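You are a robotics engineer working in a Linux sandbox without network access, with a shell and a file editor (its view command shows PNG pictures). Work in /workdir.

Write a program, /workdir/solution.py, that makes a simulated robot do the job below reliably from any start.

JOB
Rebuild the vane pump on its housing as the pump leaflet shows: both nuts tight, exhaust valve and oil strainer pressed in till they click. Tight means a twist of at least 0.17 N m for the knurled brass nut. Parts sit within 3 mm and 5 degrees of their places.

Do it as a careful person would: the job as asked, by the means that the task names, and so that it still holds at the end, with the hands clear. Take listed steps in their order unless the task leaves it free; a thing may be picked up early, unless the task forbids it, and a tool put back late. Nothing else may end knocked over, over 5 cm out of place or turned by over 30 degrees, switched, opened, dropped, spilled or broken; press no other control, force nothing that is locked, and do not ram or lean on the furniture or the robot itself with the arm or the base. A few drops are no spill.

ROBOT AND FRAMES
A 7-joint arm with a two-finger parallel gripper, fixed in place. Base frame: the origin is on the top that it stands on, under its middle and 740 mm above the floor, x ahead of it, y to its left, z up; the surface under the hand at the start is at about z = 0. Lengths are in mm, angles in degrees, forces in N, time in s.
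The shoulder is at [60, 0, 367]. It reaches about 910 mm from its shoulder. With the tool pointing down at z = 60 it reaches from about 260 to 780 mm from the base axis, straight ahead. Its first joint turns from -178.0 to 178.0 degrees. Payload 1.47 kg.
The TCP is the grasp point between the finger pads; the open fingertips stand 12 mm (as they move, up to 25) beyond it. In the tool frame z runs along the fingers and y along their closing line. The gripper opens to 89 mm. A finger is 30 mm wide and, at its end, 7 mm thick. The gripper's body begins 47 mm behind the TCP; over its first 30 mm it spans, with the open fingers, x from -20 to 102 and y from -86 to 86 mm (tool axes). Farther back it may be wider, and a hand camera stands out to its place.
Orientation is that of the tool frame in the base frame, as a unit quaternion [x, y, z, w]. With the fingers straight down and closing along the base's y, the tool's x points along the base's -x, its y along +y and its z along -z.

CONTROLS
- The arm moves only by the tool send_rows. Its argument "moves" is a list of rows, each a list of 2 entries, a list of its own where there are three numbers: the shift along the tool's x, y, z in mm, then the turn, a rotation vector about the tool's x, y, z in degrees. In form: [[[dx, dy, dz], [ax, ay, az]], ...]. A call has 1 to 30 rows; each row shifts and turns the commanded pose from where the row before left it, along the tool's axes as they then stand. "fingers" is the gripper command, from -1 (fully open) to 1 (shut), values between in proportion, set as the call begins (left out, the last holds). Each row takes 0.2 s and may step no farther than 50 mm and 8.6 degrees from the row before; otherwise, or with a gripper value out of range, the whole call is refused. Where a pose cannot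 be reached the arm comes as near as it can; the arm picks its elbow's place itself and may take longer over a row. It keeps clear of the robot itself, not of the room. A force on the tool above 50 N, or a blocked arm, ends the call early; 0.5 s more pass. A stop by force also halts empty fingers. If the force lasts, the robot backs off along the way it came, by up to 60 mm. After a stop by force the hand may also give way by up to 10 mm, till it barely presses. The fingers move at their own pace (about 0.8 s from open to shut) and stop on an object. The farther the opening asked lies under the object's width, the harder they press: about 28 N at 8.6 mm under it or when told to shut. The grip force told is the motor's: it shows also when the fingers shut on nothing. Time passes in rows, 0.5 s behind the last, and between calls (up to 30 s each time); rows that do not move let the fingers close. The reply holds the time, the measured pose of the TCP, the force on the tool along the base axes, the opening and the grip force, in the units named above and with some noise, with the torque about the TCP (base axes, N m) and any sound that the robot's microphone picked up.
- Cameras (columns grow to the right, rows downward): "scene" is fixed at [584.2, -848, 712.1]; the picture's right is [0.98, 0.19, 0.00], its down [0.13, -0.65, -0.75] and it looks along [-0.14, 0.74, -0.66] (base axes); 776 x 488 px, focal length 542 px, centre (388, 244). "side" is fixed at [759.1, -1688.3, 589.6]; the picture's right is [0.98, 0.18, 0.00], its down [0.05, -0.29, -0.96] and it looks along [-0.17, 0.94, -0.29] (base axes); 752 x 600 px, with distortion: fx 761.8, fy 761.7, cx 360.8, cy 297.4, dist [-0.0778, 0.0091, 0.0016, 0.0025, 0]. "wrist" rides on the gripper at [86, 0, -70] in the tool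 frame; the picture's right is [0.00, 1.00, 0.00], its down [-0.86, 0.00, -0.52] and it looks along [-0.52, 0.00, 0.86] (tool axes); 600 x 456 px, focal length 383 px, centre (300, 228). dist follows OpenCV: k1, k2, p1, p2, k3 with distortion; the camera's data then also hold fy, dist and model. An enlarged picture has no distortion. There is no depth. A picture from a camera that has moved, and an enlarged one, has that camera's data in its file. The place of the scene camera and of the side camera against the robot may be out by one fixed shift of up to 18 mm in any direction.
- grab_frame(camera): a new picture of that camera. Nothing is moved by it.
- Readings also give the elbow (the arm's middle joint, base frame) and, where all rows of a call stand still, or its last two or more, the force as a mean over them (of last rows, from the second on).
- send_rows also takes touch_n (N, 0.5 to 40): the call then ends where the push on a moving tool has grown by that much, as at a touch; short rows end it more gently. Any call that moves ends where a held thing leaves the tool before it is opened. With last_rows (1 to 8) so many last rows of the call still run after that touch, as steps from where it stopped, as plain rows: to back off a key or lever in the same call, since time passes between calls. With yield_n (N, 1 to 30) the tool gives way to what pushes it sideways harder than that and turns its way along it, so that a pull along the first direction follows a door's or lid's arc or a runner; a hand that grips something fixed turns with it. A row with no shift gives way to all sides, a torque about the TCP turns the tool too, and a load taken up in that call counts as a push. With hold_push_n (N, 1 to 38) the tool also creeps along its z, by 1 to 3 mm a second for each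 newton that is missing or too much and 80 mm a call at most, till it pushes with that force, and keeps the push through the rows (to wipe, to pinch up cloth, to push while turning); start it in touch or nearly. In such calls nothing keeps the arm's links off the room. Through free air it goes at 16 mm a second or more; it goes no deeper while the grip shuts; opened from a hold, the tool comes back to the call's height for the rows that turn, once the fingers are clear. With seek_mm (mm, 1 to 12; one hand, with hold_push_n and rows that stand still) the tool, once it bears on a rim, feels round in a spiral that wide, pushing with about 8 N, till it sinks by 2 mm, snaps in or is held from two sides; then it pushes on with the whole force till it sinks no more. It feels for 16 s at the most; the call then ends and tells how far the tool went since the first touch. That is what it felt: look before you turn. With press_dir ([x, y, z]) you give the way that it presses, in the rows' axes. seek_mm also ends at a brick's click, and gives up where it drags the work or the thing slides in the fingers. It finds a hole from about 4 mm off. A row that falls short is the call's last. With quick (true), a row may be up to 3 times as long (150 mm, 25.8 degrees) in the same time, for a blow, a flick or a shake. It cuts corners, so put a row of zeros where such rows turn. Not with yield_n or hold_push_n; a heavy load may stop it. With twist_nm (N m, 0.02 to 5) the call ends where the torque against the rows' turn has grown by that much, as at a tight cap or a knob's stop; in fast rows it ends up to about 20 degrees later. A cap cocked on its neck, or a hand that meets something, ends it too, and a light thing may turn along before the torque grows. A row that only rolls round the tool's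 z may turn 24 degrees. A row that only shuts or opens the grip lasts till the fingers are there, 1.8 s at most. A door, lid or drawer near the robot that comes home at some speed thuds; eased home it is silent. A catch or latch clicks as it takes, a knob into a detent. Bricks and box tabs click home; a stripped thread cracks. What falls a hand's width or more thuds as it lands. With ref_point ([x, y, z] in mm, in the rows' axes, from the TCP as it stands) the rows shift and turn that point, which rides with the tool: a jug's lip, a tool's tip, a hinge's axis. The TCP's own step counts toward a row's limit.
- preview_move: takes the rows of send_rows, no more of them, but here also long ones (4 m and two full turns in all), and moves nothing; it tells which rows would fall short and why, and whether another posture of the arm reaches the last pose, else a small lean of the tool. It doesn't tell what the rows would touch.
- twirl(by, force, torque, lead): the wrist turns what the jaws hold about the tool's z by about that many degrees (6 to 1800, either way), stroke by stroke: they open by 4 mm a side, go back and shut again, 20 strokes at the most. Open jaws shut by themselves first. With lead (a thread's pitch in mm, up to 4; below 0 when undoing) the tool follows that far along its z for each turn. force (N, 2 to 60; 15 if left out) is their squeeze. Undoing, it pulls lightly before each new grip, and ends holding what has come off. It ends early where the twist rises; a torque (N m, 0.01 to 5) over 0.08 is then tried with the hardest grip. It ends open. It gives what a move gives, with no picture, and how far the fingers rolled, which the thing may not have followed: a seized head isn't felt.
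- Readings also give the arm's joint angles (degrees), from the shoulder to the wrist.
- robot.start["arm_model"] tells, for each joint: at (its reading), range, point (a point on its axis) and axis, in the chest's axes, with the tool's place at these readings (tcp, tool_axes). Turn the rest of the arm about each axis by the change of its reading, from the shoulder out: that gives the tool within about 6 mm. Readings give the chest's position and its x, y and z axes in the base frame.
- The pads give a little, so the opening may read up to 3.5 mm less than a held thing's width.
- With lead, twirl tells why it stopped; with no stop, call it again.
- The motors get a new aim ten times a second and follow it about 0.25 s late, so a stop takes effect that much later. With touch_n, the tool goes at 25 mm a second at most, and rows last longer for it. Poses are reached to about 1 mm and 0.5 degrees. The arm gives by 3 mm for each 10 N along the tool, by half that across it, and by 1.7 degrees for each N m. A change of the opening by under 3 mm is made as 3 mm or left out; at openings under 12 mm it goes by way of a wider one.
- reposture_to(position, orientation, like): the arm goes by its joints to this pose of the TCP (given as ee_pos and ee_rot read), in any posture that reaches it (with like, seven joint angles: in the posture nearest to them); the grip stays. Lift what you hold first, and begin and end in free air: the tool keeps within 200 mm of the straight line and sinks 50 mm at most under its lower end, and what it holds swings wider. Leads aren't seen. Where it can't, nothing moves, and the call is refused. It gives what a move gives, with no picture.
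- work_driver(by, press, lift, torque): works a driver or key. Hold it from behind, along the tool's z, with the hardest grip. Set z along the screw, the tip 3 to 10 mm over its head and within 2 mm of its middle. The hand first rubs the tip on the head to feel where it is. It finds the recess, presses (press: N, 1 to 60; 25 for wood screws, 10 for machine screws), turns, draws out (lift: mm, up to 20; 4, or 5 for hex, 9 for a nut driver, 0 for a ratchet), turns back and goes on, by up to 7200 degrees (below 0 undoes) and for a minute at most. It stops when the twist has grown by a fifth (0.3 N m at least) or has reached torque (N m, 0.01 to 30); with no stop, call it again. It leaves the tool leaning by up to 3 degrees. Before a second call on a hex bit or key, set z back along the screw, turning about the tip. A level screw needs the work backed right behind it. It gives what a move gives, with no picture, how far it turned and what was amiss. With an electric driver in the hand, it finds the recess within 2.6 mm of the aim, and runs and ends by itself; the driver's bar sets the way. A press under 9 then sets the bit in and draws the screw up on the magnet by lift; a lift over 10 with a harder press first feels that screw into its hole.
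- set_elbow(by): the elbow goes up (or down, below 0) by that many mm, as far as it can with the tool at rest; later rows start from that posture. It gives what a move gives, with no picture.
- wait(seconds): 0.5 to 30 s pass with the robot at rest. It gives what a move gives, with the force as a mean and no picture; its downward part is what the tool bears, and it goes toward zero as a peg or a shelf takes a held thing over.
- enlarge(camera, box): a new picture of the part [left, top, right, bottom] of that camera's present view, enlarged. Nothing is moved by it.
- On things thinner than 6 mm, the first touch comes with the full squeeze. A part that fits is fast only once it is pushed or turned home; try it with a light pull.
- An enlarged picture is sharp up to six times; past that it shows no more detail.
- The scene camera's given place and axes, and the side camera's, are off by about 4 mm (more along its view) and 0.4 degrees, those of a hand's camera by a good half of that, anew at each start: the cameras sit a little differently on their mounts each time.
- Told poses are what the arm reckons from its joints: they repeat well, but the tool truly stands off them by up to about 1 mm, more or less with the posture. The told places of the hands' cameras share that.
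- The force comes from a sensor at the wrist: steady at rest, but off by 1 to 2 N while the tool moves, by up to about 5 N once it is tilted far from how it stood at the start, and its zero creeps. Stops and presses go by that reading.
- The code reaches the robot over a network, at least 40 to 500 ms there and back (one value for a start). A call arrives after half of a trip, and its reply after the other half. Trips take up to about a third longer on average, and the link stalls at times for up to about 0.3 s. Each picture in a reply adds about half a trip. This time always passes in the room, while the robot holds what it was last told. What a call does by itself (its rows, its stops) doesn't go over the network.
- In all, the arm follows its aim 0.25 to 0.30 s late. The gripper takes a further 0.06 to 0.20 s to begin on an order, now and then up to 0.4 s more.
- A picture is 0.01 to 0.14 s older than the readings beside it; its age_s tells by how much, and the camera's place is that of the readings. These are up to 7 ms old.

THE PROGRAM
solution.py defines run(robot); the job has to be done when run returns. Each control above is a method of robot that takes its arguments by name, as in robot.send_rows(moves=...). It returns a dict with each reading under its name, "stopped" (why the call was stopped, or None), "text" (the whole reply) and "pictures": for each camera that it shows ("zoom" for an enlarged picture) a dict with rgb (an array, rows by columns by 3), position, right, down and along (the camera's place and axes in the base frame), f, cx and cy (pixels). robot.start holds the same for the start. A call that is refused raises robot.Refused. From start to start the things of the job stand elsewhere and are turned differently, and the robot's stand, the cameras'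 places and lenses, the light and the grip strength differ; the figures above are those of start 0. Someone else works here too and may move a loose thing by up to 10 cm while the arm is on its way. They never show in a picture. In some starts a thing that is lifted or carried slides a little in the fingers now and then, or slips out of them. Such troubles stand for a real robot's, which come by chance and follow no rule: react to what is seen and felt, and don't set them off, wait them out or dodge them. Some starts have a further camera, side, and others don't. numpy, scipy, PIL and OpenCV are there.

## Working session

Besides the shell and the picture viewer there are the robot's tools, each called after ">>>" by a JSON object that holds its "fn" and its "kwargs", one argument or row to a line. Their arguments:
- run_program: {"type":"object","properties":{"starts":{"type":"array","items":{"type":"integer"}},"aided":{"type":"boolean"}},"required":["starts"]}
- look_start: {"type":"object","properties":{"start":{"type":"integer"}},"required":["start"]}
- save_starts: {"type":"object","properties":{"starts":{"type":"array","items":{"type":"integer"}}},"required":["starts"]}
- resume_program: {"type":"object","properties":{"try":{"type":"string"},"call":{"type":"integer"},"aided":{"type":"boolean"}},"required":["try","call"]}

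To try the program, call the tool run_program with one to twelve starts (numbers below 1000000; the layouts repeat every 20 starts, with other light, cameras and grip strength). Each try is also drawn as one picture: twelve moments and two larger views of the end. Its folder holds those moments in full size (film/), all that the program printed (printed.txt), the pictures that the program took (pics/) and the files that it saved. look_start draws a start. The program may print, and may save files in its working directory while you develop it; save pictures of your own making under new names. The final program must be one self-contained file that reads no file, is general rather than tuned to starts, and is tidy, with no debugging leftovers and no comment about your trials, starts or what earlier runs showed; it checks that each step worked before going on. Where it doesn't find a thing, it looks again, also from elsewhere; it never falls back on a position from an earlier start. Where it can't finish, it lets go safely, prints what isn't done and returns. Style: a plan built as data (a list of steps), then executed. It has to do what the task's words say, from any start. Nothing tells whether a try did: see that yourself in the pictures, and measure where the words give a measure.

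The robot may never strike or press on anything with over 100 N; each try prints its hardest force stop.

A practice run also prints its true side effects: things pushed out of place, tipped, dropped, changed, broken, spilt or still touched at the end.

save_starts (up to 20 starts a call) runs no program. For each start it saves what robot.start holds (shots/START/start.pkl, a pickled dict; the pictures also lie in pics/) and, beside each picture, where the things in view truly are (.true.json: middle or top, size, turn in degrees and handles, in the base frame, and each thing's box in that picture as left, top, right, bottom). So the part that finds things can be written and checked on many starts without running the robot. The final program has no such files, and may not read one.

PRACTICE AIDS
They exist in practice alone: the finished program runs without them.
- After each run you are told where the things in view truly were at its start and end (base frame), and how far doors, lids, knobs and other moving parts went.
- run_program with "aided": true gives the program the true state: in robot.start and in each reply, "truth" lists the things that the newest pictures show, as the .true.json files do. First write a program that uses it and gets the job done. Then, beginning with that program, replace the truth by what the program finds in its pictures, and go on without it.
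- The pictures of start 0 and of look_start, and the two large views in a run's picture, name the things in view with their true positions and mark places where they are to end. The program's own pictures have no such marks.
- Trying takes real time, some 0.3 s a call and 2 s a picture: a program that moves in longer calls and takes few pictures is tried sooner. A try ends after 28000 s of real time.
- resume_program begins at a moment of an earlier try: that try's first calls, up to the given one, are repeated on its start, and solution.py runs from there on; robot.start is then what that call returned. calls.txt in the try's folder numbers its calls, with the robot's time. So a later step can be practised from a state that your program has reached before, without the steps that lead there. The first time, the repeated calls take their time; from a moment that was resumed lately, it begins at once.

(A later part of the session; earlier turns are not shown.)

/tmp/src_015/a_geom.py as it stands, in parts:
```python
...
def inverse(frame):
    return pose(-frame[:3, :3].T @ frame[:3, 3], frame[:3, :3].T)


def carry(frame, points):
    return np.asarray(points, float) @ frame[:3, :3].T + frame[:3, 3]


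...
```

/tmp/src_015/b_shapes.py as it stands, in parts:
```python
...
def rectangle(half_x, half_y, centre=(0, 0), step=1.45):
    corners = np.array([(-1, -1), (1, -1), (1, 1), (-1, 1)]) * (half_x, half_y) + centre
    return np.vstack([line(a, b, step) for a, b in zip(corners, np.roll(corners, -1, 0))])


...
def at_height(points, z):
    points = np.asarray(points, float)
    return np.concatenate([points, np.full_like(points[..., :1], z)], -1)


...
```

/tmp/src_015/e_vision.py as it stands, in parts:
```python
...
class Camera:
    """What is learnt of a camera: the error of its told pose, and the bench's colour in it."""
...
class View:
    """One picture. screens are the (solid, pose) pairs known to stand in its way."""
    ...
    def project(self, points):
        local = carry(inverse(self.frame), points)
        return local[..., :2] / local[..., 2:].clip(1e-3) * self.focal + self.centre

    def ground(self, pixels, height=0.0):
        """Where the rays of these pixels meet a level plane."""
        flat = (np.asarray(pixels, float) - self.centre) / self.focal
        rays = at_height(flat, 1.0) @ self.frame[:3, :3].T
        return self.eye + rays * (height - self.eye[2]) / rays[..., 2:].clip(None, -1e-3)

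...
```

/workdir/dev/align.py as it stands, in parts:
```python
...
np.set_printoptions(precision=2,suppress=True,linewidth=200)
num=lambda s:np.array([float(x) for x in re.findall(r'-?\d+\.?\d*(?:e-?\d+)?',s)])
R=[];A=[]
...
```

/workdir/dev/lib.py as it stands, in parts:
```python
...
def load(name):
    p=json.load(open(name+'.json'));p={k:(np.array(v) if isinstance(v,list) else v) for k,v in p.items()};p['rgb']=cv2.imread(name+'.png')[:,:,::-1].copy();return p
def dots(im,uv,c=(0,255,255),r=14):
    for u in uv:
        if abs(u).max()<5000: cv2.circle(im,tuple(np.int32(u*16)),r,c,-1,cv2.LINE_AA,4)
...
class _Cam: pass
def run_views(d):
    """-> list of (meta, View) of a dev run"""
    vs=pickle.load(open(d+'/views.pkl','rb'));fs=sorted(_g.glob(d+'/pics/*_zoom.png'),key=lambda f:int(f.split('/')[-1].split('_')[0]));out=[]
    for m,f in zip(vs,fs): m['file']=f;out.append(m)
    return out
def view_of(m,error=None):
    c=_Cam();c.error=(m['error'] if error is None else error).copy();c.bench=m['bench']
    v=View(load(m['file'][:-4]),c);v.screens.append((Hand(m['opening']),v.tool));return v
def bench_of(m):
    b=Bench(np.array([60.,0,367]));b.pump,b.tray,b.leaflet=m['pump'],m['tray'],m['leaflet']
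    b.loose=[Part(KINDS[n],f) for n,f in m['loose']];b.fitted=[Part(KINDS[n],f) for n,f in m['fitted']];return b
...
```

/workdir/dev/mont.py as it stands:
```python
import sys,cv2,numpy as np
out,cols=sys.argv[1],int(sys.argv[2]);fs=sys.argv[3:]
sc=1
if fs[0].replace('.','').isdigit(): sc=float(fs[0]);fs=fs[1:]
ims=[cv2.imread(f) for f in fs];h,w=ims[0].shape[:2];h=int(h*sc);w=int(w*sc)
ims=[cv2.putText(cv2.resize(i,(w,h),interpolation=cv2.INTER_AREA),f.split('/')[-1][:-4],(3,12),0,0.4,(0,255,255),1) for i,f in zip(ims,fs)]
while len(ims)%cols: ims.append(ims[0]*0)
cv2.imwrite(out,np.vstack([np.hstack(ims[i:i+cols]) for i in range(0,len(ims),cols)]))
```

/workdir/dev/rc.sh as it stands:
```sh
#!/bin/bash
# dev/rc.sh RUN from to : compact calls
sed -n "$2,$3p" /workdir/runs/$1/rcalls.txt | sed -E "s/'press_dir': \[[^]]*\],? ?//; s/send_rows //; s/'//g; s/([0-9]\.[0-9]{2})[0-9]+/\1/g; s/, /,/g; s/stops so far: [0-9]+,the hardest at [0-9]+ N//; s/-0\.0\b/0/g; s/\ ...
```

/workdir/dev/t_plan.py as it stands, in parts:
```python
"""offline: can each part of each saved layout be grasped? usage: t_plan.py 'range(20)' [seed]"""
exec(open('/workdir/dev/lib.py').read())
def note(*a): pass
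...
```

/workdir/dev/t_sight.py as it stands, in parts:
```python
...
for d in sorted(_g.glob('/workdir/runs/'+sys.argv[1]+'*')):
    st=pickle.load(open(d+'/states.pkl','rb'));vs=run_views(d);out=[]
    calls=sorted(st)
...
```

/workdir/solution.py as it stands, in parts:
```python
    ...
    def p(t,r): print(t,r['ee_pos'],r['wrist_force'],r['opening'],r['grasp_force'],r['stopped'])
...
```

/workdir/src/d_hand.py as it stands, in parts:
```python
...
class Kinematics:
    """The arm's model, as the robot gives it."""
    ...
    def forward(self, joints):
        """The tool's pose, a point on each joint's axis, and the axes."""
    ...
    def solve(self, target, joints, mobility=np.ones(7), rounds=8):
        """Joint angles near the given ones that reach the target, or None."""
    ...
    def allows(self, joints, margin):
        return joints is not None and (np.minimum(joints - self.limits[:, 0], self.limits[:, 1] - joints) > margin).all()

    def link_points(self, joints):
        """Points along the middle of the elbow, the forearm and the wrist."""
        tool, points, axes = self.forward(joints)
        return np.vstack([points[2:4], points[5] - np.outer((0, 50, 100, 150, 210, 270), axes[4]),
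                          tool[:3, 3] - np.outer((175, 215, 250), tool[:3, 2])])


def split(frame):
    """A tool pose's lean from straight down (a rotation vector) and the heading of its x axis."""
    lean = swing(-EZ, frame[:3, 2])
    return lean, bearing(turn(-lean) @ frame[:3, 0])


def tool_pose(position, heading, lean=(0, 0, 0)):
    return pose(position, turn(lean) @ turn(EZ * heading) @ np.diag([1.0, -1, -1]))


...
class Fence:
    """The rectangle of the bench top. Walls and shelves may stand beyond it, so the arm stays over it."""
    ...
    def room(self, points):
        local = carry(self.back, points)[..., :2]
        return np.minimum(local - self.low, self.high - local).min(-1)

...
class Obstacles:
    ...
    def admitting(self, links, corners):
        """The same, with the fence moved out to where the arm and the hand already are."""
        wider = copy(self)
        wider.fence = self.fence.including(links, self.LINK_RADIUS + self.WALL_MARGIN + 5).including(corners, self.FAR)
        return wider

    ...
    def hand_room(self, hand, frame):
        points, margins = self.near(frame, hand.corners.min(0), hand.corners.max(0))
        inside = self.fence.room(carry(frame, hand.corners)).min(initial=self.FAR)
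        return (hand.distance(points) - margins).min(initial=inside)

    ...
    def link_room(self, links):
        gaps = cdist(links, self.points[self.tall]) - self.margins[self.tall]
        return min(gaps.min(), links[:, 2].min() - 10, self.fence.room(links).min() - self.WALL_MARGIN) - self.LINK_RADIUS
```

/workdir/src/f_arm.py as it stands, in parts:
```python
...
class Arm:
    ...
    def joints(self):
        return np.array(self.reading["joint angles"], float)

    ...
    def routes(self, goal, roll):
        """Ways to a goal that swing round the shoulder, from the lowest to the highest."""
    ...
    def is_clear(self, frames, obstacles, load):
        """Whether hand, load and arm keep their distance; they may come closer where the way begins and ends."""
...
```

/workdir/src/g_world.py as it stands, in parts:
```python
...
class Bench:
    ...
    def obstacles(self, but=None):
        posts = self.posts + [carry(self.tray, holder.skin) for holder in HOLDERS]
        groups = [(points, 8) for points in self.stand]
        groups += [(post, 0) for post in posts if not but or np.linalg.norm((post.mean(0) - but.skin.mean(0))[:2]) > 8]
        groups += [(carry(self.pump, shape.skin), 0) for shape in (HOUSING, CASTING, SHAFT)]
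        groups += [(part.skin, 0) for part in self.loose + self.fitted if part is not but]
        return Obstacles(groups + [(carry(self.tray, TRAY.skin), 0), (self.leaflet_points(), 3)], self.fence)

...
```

View /workdir/v/m.png

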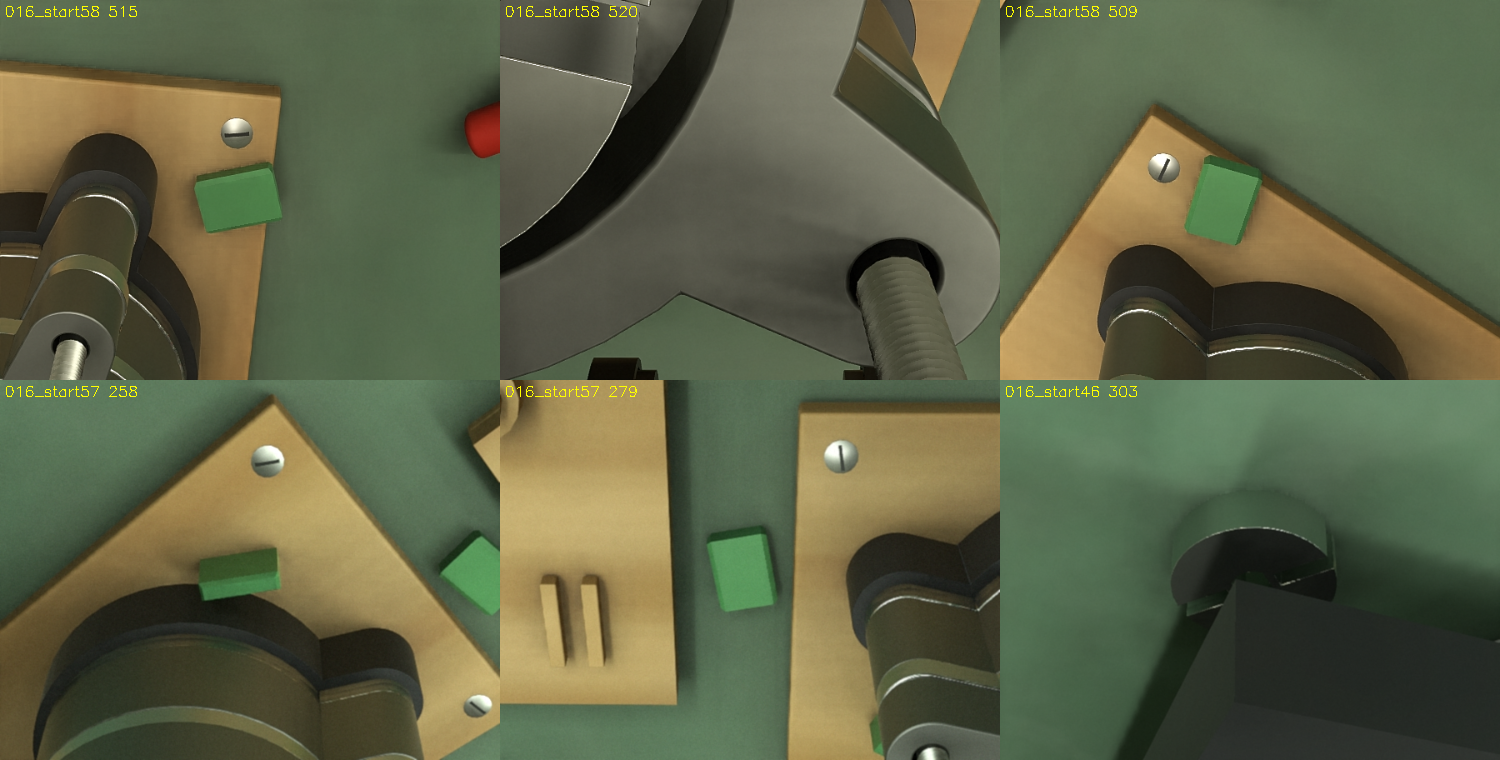

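```bash
cd /workdir
cat > /tmp/v2.py <<'E'
exec(open('/workdir/dev/lib.py').read())
ims=[]
for r in ('016_start46','016_start52','016_start42','016_start47','016_start40'):
  c=[]
  for m in run_views('runs/'+r):
    cam=_Cam();T=m['told'];P=np.array([(100,150,80),(0,200,80),(136,0,80),(100,-120,80),(0,-120,80)]);l=carry(inverse(T),P);uv=l[:,:2]/l[:,2:]*m['f']+m['c']
    n=((uv>30)&(uv<(570,420))).all(1).sum()
    if n and m['radius']>120: c.append((n,m['call'],m))
  for n,_,m in sorted(c,key=lambda x:-x[0])[:2 if r[-2:] in('46','52') else 1]:
    v=view_of(m);im=np.uint8(255*(v.rgb[:,:,::-1]/255.)**.55).copy();dots(im,v.project(at_height(rectangle(138,173,(-2,47),6),100.)),(255,0,255));cv2.putText(im,f"{r} {m['call']}",(4,16),0,.5,(0,255,255),1);ims.append(im)
ims=(ims+[ims[0]*0]*6)[:6];cv2.imwrite('v/m.png',np.vstack([np.hstack(ims[:3]),np.hstack(ims[3:])]))
E
python3 /tmp/v2.py
```

```text
(no output)
```

View /workdir/v/m.png

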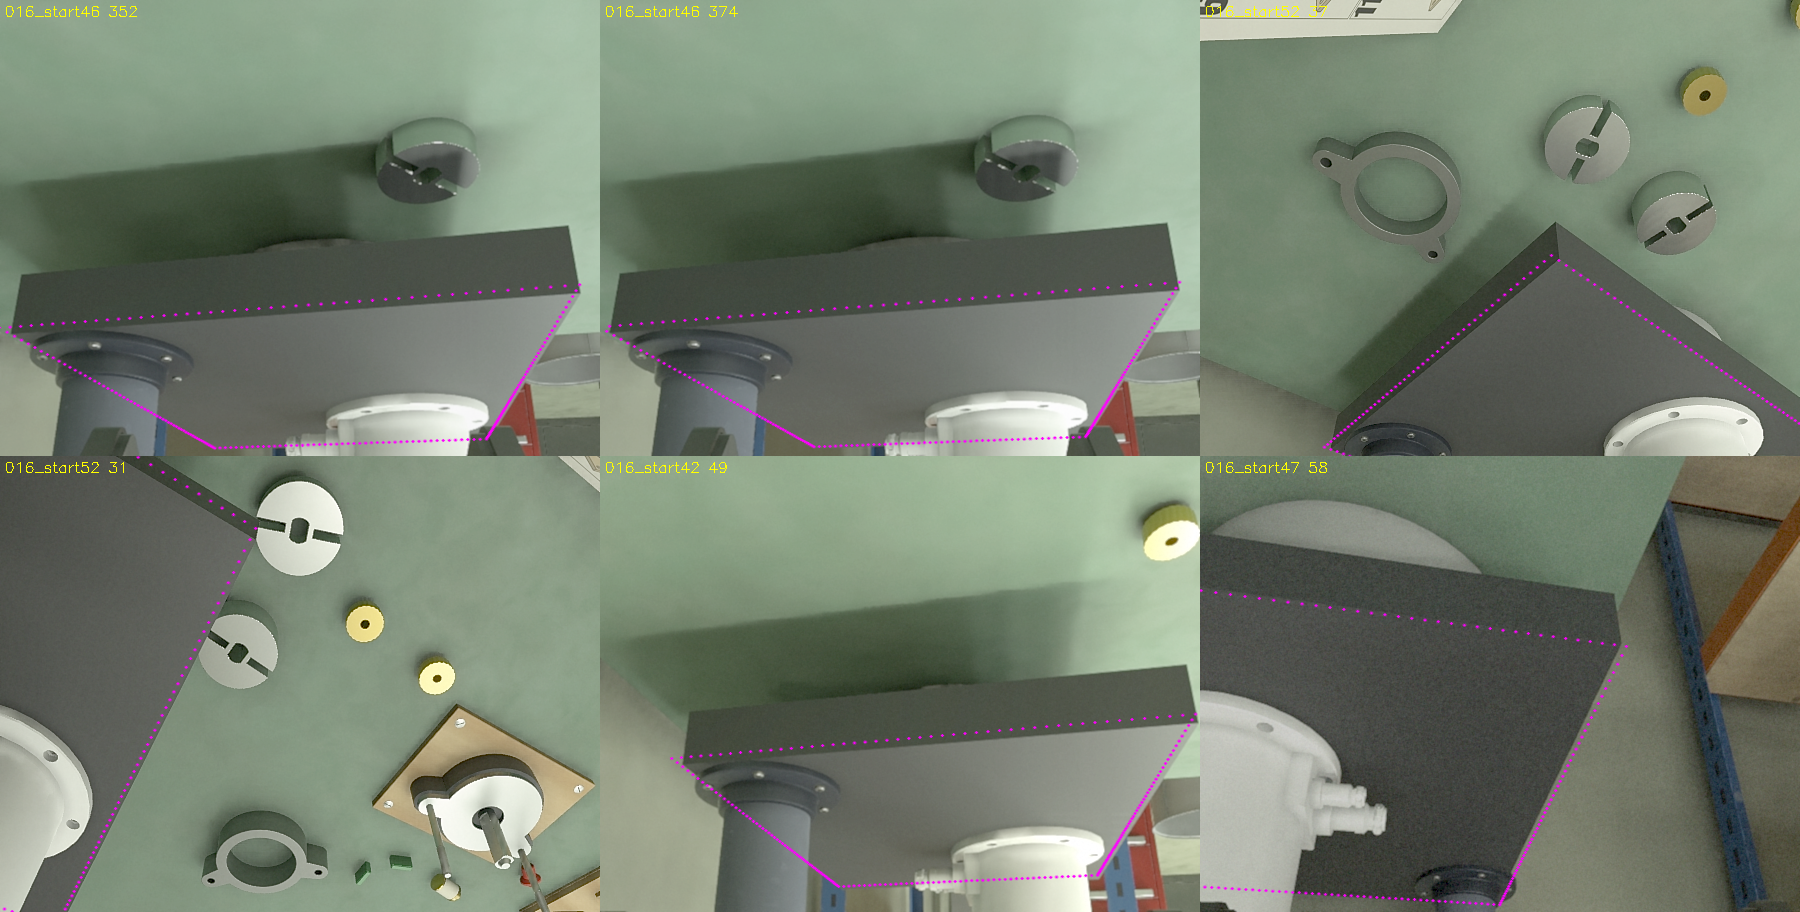

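```bash
cd /workdir; nproc; cat dev/t_plan.py dev/t_why.py; python3 -c "
import pickle;s=pickle.load(open('shots/0/start.pkl','rb'));print(s['arm_model']['range'])"; for d in runs/01[4-6]_start*; do echo -n "${d:5}: "; awk '/=====/{k=$4" "$5} /held thing left/&&/>/{printf "slip:%s; ",k} /not where it was seen|has moved|did not close/{printf "mv:%s; ",k}' $d/log.txt | cut -c1-150; echo; done | grep ';'
```

```text
2
"""offline: can each part of each saved layout be grasped? usage: t_plan.py 'range(20)' [seed]"""
exec(open('/workdir/dev/lib.py').read())
def note(*a): pass
NAMES={'orange shaft seal':SEAL,'tall slotted rotor':TALL_ROTOR,'tall stator ring':TALL_RING,'tall brown vane':BROWN_VANE,'short slotted rotor':SHORT_ROTOR,'short stator ring':SHORT_RING,'short green vane':GREEN_VANE,'flat middle plate':PLATE,'black end cover':COVER,'small steel washer':WASHER,'knurled brass nut':NUT,'red exhaust valve':VALVE}
class Rob:
    def __init__(s,i): s.start=pickle.load(open(f'/workdir/shots/{i}/start.pkl','rb'))
    def grab_frame(s,camera): return s.start
def setup(i):
    r=Rob(i);plan=make_plan();f=Fitter(r,[s.kind for s in plan]);b=f.bench;v=f.eyes.overview()
    import os
    if not os.path.exists(f'/tmp/fix{i}.pkl'):
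        B,_=find_base(v,v.ground(v.size/2),500);T,_=find_tray(v,B[:3,3],400);L,_=find_leaflet(v,B[:3,3],420)
        if (L-B)[:3,3]@B[:3,1]<0: B=B@pose(yaw=180)
        pickle.dump((B,T,L),open(f'/tmp/fix{i}.pkl','wb'))
    B,T,L=pickle.load(open(f'/tmp/fix{i}.pkl','rb'));things=[]
    for g in _g.glob(f'/workdir/shots/{i}/pics/*.true.json'):
        for t in json.load(open(g))['things']:
            if t['name'] in NAMES and not any(t['centre']==u['centre'] for u in things): things.append(t)
    if (T-B)[:3,3]@T[:3,0]<0: T=T@pose(yaw=180)
    e=(np.array([t for t in things if 'seal' in t['name']][0]['centre'])-carry(T,(-94,-30,0)))*(1,1,0)
    b.pump,b.tray,b.leaflet=shifted(B@pose((0,-2.3,0)),e),shifted(T,e),shifted(L,e);f.eyes.scene.error[:3]+=e@v.told[:3,:3]
    f.finder.outline_bench(v)
    for t in things:
        k=NAMES[t['name']];rest=0 if t['tilt']<20 else (2 if k is VALVE else 1)
        b.loose.append(Part(k,k.resting(rest,t['centre'],max(0,t['foot_top_z'][0]),t['yaw'])))
    return f,plan
def tilt(T): return round(np.linalg.norm(split(T)[0]))
def simulate(f,step,part):
    b=f.bench;out=[]
    for n in range(5):
        P=f.planner_for(part,step);g=P.fitting_grasps()
        if g: out.append(f'fit({tilt(g[0].tool_for(part.frame))},{tilt(g[0].tool_for(g[0].goal))},x{carry(g[0].hold,g[0].grip.point)[0]:.0f})');break
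        g=P.staging_grasps(list(islice(f.hand.free_spots(part),6)))
        if not g:
            t=time.time();g=list(islice(P.shoves(),1))
            if not g: out.append('FAIL');break
            out.append(f'shove({tilt(g[0].tool_for(part.frame))},w{g[0].opening},{(g[0].goal-part.frame)[:2,3].round()},{time.time()-t:.0f}s)');part.frame=g[0].goal;continue
        out.append(f'stage{part.kind.rest_of(g[0].goal)[0]}({tilt(g[0].tool_for(part.frame))},{tilt(g[0].tool_for(g[0].goal))},w{g[0].grip.width:.0f})');part.frame=part.kind.grounded(g[0].goal[:3,:3],carry(g[0].goal,part.kind.shape.middle),0.)
    else: out.append('LOOP')
    return out
if __name__=='__main__':
  for i in eval(sys.argv[1]):
    f,plan=setup(i);b=f.bench;t=time.time();o=[]
    if len(sys.argv)>2:
        rng=np.random.default_rng(i+100*int(sys.argv[2]))
        for p in b.loose:
            if p.kind not in(SEAL,WASHER,BROWN_VANE): p.frame=p.kind.grounded(turn(EZ*rng.uniform(0,360))@p.frame[:3,:3],p.middle,p.floor)
    for step in plan:
        part=f.finder.known(step.kind)
        if step.kind is STRAINER and f.finder.known(VALVE):
            v=f.finder.known(VALVE);b.loose.remove(v);part=Part(STRAINER,STRAINER.resting(1,v.middle,0,37*i));b.loose.append(part)
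        if part is not None:
            r=round(np.linalg.norm(part.middle[:2]-(60,0)));res=simulate(f,step,part);b.loose.remove(part)
            if step.kind is STRAINER: b.loose.append(v)
            if not(len(res)==1 and res[0].startswith(('fit(0,0','fit(8,8'))): o.append(f"{step.kind.name}@{r}:{'>'.join(res)}")
        b.fitted.append(Part(step.kind,b.pump@pose(step.seat)))
    print(i,f'{time.time()-t:.0f}s',*o,sep=' | ',flush=True)
import sys
args=sys.argv[1:];sys.argv=['x']
exec(open('/workdir/dev/t_plan.py').read().split("if __name__")[0])
for i,name,which in eval(args[0]):
    f,plan=setup(i);b=f.bench;kin=f.arm.kinematics;K=KINDS[name]
    order=[s.kind for s in plan];b.loose=[p for p in b.loose if order.index(p.kind)>=order.index(K)]
    part=sorted([p for p in b.loose if p.kind is K],key=lambda p:np.linalg.norm(p.middle[:2]-(60,0)))[which]
    ob=b.obstacles(but=part);az=kin.azimuth(part.frame)
    print(i,name,part.middle,'az',round(az),'axis z',round(bearing(part.frame[:3,2])),'x',round(bearing(part.frame[:3,0])))
    for h in eval(args[1]) if args[1:] else range(0,360,20):
        row=[]
        for t in (0,16,24,32,40,48,56,64):
          s=''
          for flip in (0,180):
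            way=az+h
            T=tool_pose((0,0,0),way+flip,np.cross(-EZ,at_height(polar(t,way),0.)));T=shifted(T,np.array([*part.middle[:2],1.5+15*np.sin(np.radians(t))])-T[:3,2]*25)
            if not kin.within_reach(T): s+='    .';continue
            j=kin.natural(T)
            if not kin.allows(j,5): s+='    j';continue
            l=ob.link_room(kin.link_points(j));r=ob.hand_room(Hand(28),T)
            s+=f' l{l:3.0f}' if l<0 else f' h{r:3.0f}' if r<0.7 else f' +{min(r,l):3.0f}'
          row.append(s)
        if any(r.strip(' .') for r in row): print(f'{wrap(h):5.0f}','|'.join(row))
[[-175.0, 175.0], [-116.0, 118.0], [-175.0, 175.0], [-3.0, 181.0], [-175.0, 175.0], [-95.0, 178.0], [-175.0, 175.0]]
014_start24: slip:washer ; 
014_start29: slip:brown vane; 
014_start34: mv:knurled nut; slip:oil strainer; slip:oil strainer; 
014_start36: slip:shaft seal; 
014_start39: slip:tall ring; slip:brown vane; slip:brown vane; slip:oil strainer; 
015_start21: mv:short rotor; 
015_start24: mv:tall ring; 
015_start34: slip:short rotor; slip:green vane; 
015_start36: slip:brown vane; slip:short ring; 
015_start39: slip:tall ring; slip:brown vane; 
016_start42: mv:tall ring; 
016_start43: slip:brown vane; slip:brown vane; slip:short ring; 
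016_start46: slip:tall ring; mv:short rotor; 
016_start50: mv:short rotor; slip:exhaust valve; 
016_start52: mv:shaft seal; mv:shaft seal; mv:shaft seal; mv:shaft seal; mv:shaft seal; mv:shaft seal; mv:shaft seal; mv:shaft seal; mv:shaft seal; mv:shaft seal; 
016_start53: mv:shaft seal; mv:shaft seal; mv:shaft seal; mv:shaft seal; mv:shaft seal; mv:shaft seal; mv:shaft seal; mv:shaft seal; mv:shaft seal; mv:shaft seal; 
016_start55: slip:exhaust valve; slip:exhaust valve; 
016_start58: slip:green vane; slip:green vane; mv:green vane; 
```

```bash
cd /workdir; cat > dev/t_noway.py <<'E'
"""why did travel fail? t_noway.py RUNPREFIX"""
exec(open('/workdir/dev/lib.py').read())
def note(*a): pass
class Rob:
    def __init__(s,d): s.start=pickle.load(open(d+'/start.pkl','rb'))
def state(d,call):
    m=[m for m in run_views(d) if m['call']<=call][-1];b=bench_of(m);st=list(pickle.load(open(d+'/states.pkl','rb')).values())[0]
    b.fence=Fence(np.eye(3));vars(b.fence).update(st['fence']);return m,b
if __name__=='__main__':
 for d in sorted(_g.glob(f'/workdir/runs/{sys.argv[1]}*')):
  L=open(d+'/log.txt').read().split('\n');seen=set()
  for i,l in enumerate(L):
    if 'noway' not in l or 'None' in l: continue
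    n=[float(x) for x in re.findall(r'-?\d+\.?\d*(?:e-?\d+)?',l.replace('float64',''))];call=int(n[0])
    if n[4]>200 and 'TROUBLE' not in L[i+1] or call in seen or call<20: continue
    seen.add(call);goal=tool_pose(n[2:5],n[8],n[5:8]);jg,j0=np.array(n[9:16]),np.array(n[16:23]);m,b=state(d,call)
    a=Arm(Rob(d));a.reading=dict(a.reading);a.reading['joint angles']=j0;a.reading['opening']=m['opening'];k=a.kinematics;a.aim=k.forward(j0)[0]
    b.loose=[p for p in b.loose if np.linalg.norm((p.middle-a.aim[:3,3])[:2])>30];ob=b.obstacles();lr=ob.link_room(k.link_points(jg));ob=ob.admitting(k.link_points(j0),carry(a.aim,hand_at(a.opening).corners));why=[]
    for fr in a.routes(goal,jg[6]):
        if a.is_clear(fr,ob,None): why.append('ok');continue
        j=j0;w='hand'
        for f in fr:
            j=k.solve(f,j)
            if j is None: w='ik';break
            if not k.allows(j,-2): w='j%d'%(1+np.argmin(np.minimum(j-k.limits[:,0],k.limits[:,1]-j)));break
            if ob.link_room(k.link_points(j))<min(0,ob.link_room(k.link_points(j0))-1): w='link';break
        why.append(w)
    print(d[-2:],call,'TROUBLE' in L[i+1],'tilt',round(np.linalg.norm(n[5:8])),np.int32(j0),np.int32(jg),round(lr),dict(Counter(why)))
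E
OMP_NUM_THREADS=1 python3 dev/t_noway.py 016; W=200 dev/rc.sh 016_start46 291 294; grep -h 'preview_move' runs/016*/log.txt | cut -c1-260 | head -8
```

```text
42 114 True tilt 0 [ 36   8  -7 164   8   7  69] [ 35   9   0 136   0  33   5] 70 {'hand': 1, 'link': 10}
42 173 False tilt 8 [  5 -42  -6 165  13  66  54] [ 39   3   9 172  33  10  19] 18 {'link': 7}
42 175 False tilt 0 [  5 -42  -6 165  13  66  54] [ 40   1   0 173   0   4 -55] 11 {'link': 7}
42 426 False tilt 8 [ 12  15  18 129  -8  36   7] [ 76   7  -1 163  -6  17  -9] 59 {'hand': 1, 'link': 10}
42 427 False tilt 8 [ 12  15  18 129  -8  36   7] [ 76   7  -1 163  -6  17  -9] 59 {'hand': 1, 'link': 10}
42 468 False tilt 0 [ 30   1   7 147   0  31  92] [ 61   8   0 165   0   6 -13] 54 {'ok': 1, 'link': 10}
42 469 False tilt 0 [ 30   1   7 147   0  31  92] [ 61   8   0 165   0   6 -13] 54 {'ok': 1, 'link': 10}
42 477 True tilt 0 [  61    8    0  164    0    6 -102] [ 11  28   0 127   0  23   6] 69 {'hand': 5, 'link': 8}
46 143 False tilt 8 [ 64  -2 -19 152  -1  29  16] [ 51   0   5 171  47  10  44] 21 {'hand': 1, 'link': 10}
46 144 False tilt 20 [ 64  -2 -19 152  -1  29  16] [ 47   2   1 167  13  29   6] 38 {'ok': 2, 'link': 9}
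46 153 True tilt 19 [ 59   9 -32 164  -3  26 -15] [  7 -16   0 145   9  67  22] 30 {'link': 7}
46 287 False tilt 16 [ 27  -4  18 159   0  16   8] [ 92   9   0 157  -1  28  -1] 59 {'hand': 1, 'ok': 2, 'link': 8}
46 325 False tilt 29 [ 75   9  -2 118   6  80  10] [ 40 -14   0 157  20  60  25] -6 {'link': 7}
46 342 False tilt 29 [ 75   8  -2 119   6  80  10] [ 40 -13   0 157  20  60  25] -5 {'link': 7}
46 363 False tilt 29 [ 14  -5  -1 152 -17  70 -15] [114  -2   0 145 -13  64 -17] -15 {'link': 9}
47 233 False tilt 0 [-22  -1   8 129   0  51   5] [-14  24   0 138   0  16  53] 38 {'hand': 7}
51 163 True tilt 0 [ 40  11 -13 161  21   7  80] [ 36  10   0 136   0  32  16] 83 {'ok': 1, 'link': 10}
51 264 False tilt 0 [ 58   6 -22 150 -14   8  30] [ 87  10   0 162   0   6  48] 65 {'hand': 1, 'link': 10}
51 439 False tilt 0 [ 33   1   5 146  -1  31 113] [ 65   8   0 164   0   6 -24] 56 {'hand': 1, 'link': 10}
51 440 False tilt 0 [ 33   1   5 146  -1  31 113] [ 65   8   0 164   0   6 -24] 56 {'hand': 1, 'link': 10}
58 107 True tilt 16 [ -34   -2   29  174   26   22 -171] [-22 -16   9 170 -25  13  55] 18 {'link': 10, 'hand': 1}
58 109 False tilt 16 [ -33   -6   29  174   27   26 -172] [-77  14   6 168 -18 -18  -9] 39 {'hand': 4, 'link': 8, 'ok': 1}
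58 129 False tilt 16 [  55  -11    6  142   -3   40 -156] [ 37  29  17 137   4   0 142] 14 {'hand': 4, 'link': 3}
58 159 True tilt 0 [ 85  28  -6 130   6  22  18] [-13  -8   0 160   0  28  11] 61 {'hand': 7, 'link': 4}
58 385 False tilt 64 [-38   8 -17 132  -9  42 -68] [-41  66  -6  70 -22 101 156] 65 {'hand': 9}
58 416 True tilt 0 [-59  20   0 142   0  16 -46] [-67  16   0 150   0  12 127] 0 {'hand': 13}
58 418 False tilt 0 [-59  18   0 143   0  18 -46] [-62  26   0 132   0  21 132] -10 {'link': 13}
291 {rows: 5,sum: [6.2,0.1,26.4,-0.1,0,-0.3]} [51.7,258.2,44.3] [0.1,-0.4,0] [0.05,0.01,0.01] 64 0.1 [56.2,19.8,28.4,155.4,-22.5,25.2,21.7] 
292 {touch_n: 4,rows: 10,sum: [4.5,0.2,17.4,0,0,0]} [51.6,257.2,25.9] [0.1,-0.3,0.3] [0.06,0.01,0.02] 64 0.1 [59.7,24.2,23.6,154.2,-27.4,22.2,25.2] 
293 {fingers: 0.01,rows: 4,sum: [0,0,0,0,0,0]} [51.5,257.8,27.2] [-1,-0.4,4.9] [0.09,0,0.02] 44.4 1.1 [59.5,23.9,24,154.3,-27.2,22.3,25] 
294 {fingers: -0.43,rows: 4,sum: [0,0,0,0,0,0]} [51.6,257.5,27.3] [0.1,-0.3,0.1] [0.06,0.01,0] 64 0.1 [59.5,23.9,24,154.2,-27.1,22.5,24.9] 
```

```bash
cd /workdir; cat > /tmp/v3.py <<'E'
exec(open('/workdir/dev/t_noway.py').read().split("if __name__")[0])
ims=[]
for s in (42,46,51,58,47,52):
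    d=f'runs/016_start{s}';m,b=state(d,100);F=b.fence;k=Kinematics(Rob(d).start)
    print(s,'shoulder room',round(F.room(k.shoulder)),carry(inverse(F.back),at_height([F.low,F.high,(F.low[0],F.high[1]),(F.high[0],F.low[1])],0.))[:,:2].round().tolist())
    p=Rob(d).start['pictures']['scene'];v=View(p,Camera(p));im=p['rgb'][:,:,::-1].copy()
    dots(im,v.project(carry(inverse(F.back),at_height(rectangle(*(F.high-F.low)/2,(F.high+F.low)/2,20),0.))),(255,0,255),24);ims.append(cv2.resize(im,(600,400)))
cv2.imwrite('v/m.png',np.vstack([np.hstack(ims[:3]),np.hstack(ims[3:])]))
E
python3 /tmp/v3.py
```

```text
42 shoulder room 126 [[960.0, -126.0], [-234.0, 684.0], [-234.0, -126.0], [960.0, 684.0]]
46 shoulder room 125 [[908.0, -131.0], [-335.0, 685.0], [-341.0, -123.0], [913.0, 677.0]]
51 shoulder room 136 [[-236.0, -137.0], [960.0, 691.0], [-241.0, 684.0], [965.0, -130.0]]
58 shoulder room 258 [[611.0, -773.0], [124.0, 633.0], [-371.0, 16.0], [1107.0, -157.0]]
47 shoulder room 234 [[-180.0, -900.0], [624.0, 234.0], [-180.0, 234.0], [624.0, -900.0]]
52 shoulder room 276 [[-240.0, -276.0], [960.0, 540.0], [-240.0, 540.0], [960.0, -276.0]]
```

View /workdir/v/m.png

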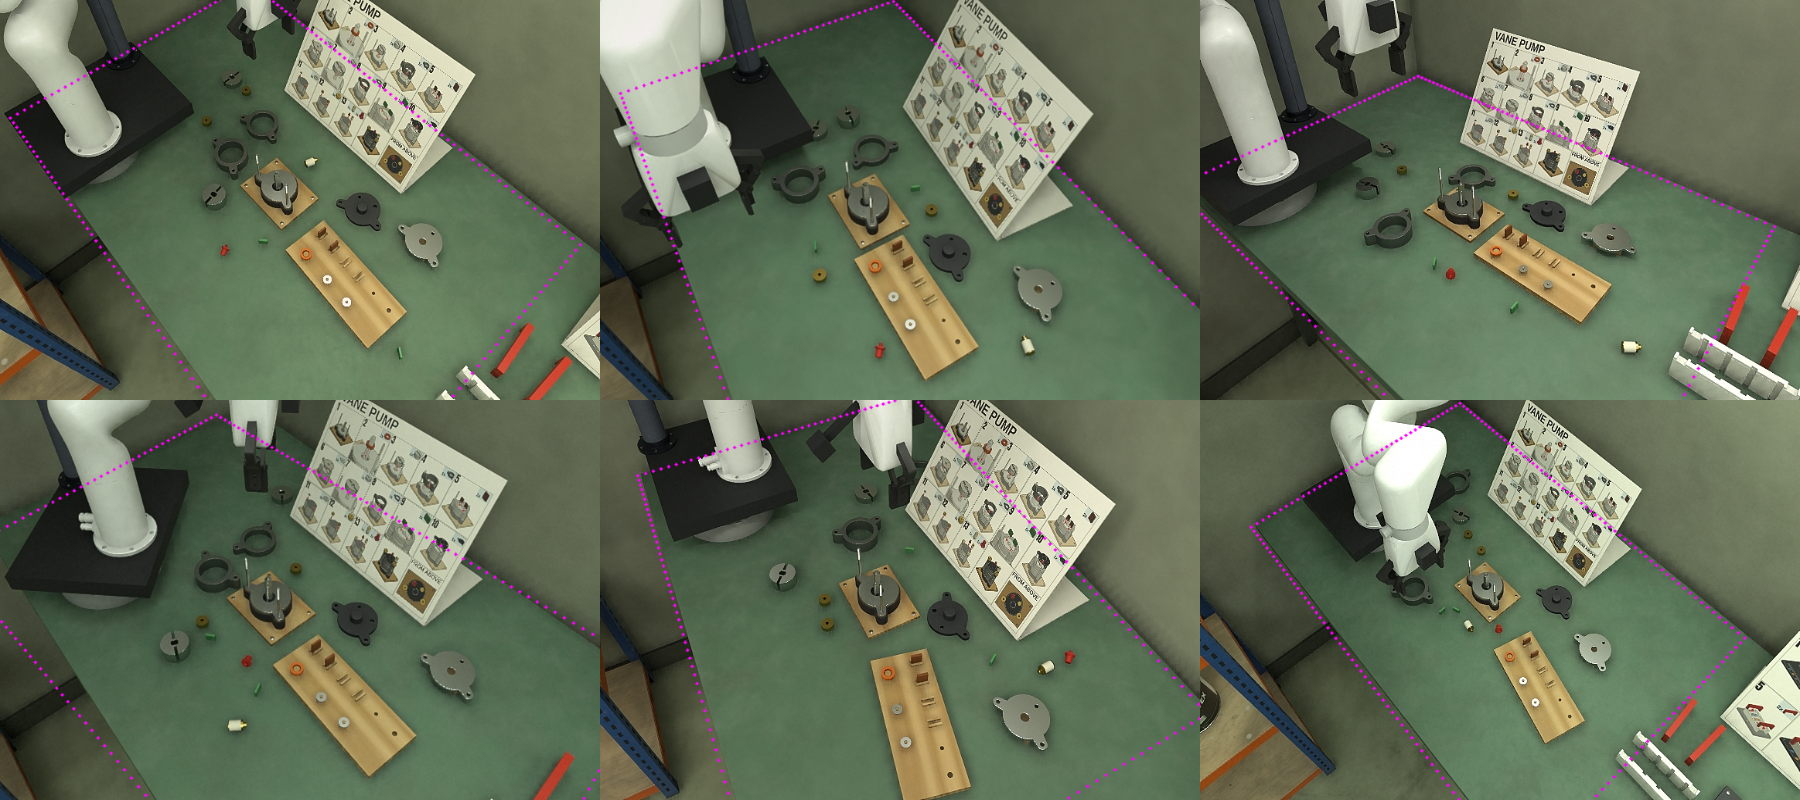

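```bash
cd /workdir; cat > /tmp/v4.py <<'E'
exec(open('/workdir/dev/t_noway.py').read().split("if __name__")[0])
for s,uv in ((42,(118,385)),(46,(20,280)),(58,(62,385)),(47,(72,325)),(52,(133,372))):
    d=f'runs/016_start{s}';m,b=state(d,100);p=Rob(d).start['pictures']['scene'];v=View(p,Camera(p));g=v.ground(np.array(uv)/(600,400)*v.size,-740.);print(s,g.round(),b.fence.room(g).round(),v.eye.round())
for s,j0,jg in ((42,[36,8,-7,164,8,7,69],[35,9,0,136,0,33,5]),(51,[58,6,-22,150,-14,8,30],[87,10,0,162,0,6,48]),(58,[-34,-2,29,174,26,22,-171],[-22,-16,9,170,-25,13,55]),(58,[85,28,-6,130,6,22,18],[-13,-8,0,160,0,28,11]),(58,[-59,20,0,142,0,16,-46],[-67,16,0,150,0,12,127])):
    d=f'runs/016_start{s}';m,b=state(d,100);a=Arm(Rob(d));k=a.kinematics;j0=np.array(j0,float);a.reading=dict(a.reading);a.reading['joint angles']=j0;a.aim=k.forward(j0)[0];goal=k.forward(np.array(jg,float))[0];ob=b.obstacles();print(s)
    for fr in list(a.routes(goal,jg[6]))[1:6:2]:
        j=j0;o=[]
        for f in fr:
            j=k.solve(f,j);L=k.link_points(j);g=(cdist(L,ob.points[ob.tall])-ob.margins[ob.tall]);o.append((g.min()-54,b.fence.room(L).min()-84,ob.hand_room(hand_at(60),f),b.fence.room(carry(f,hand_at(60).corners)).min()))
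        print('  ',round(max(f[2,3] for f in fr)),np.min(o,0).round())
E
python3 /tmp/v4.py; ls shots/*/pics/*side.png | head -8 | xargs python3 dev/mont.py v/m.png 4 0.6
```

```text
42 [ 230. -354. -740.] -228.0 [882. -94. 942.]
46 [-415. -407. -740.] -285.0 [919. -35. 870.]
58 [-299. -164. -740.] -95.0 [ 483. -760.  815.]
47 [-384.    8. -740.] -204.0 [  -71. -1044.   842.]
52 [ 220. -505. -740.] -229.0 [1019. -382. 1219.]
42
   168 [ 45. -10.  25. 170.]
   190 [ 45. -24.  25. 170.]
   260 [ 45. -54.  25. 170.]
51
   158 [ 52.  -6.  17. 259.]
   190 [ 51. -39.  17. 259.]
   260 [ 51. -87.  17. 259.]
58
   164 [-42.  92.  25. 285.]
   190 [-58.  60.  24. 285.]
   260 [-58.  22.  17. 285.]
58
   152 [ 63.  23. -10.   0.]
   190 [64. 23.  0.  0.]
   260 [64. 18.  0.  0.]
58
   79 [120.  -0. -15. -15.]
   130 [102.  -0. -15. -15.]
   190 [102.  -0. -15. -15.]
```

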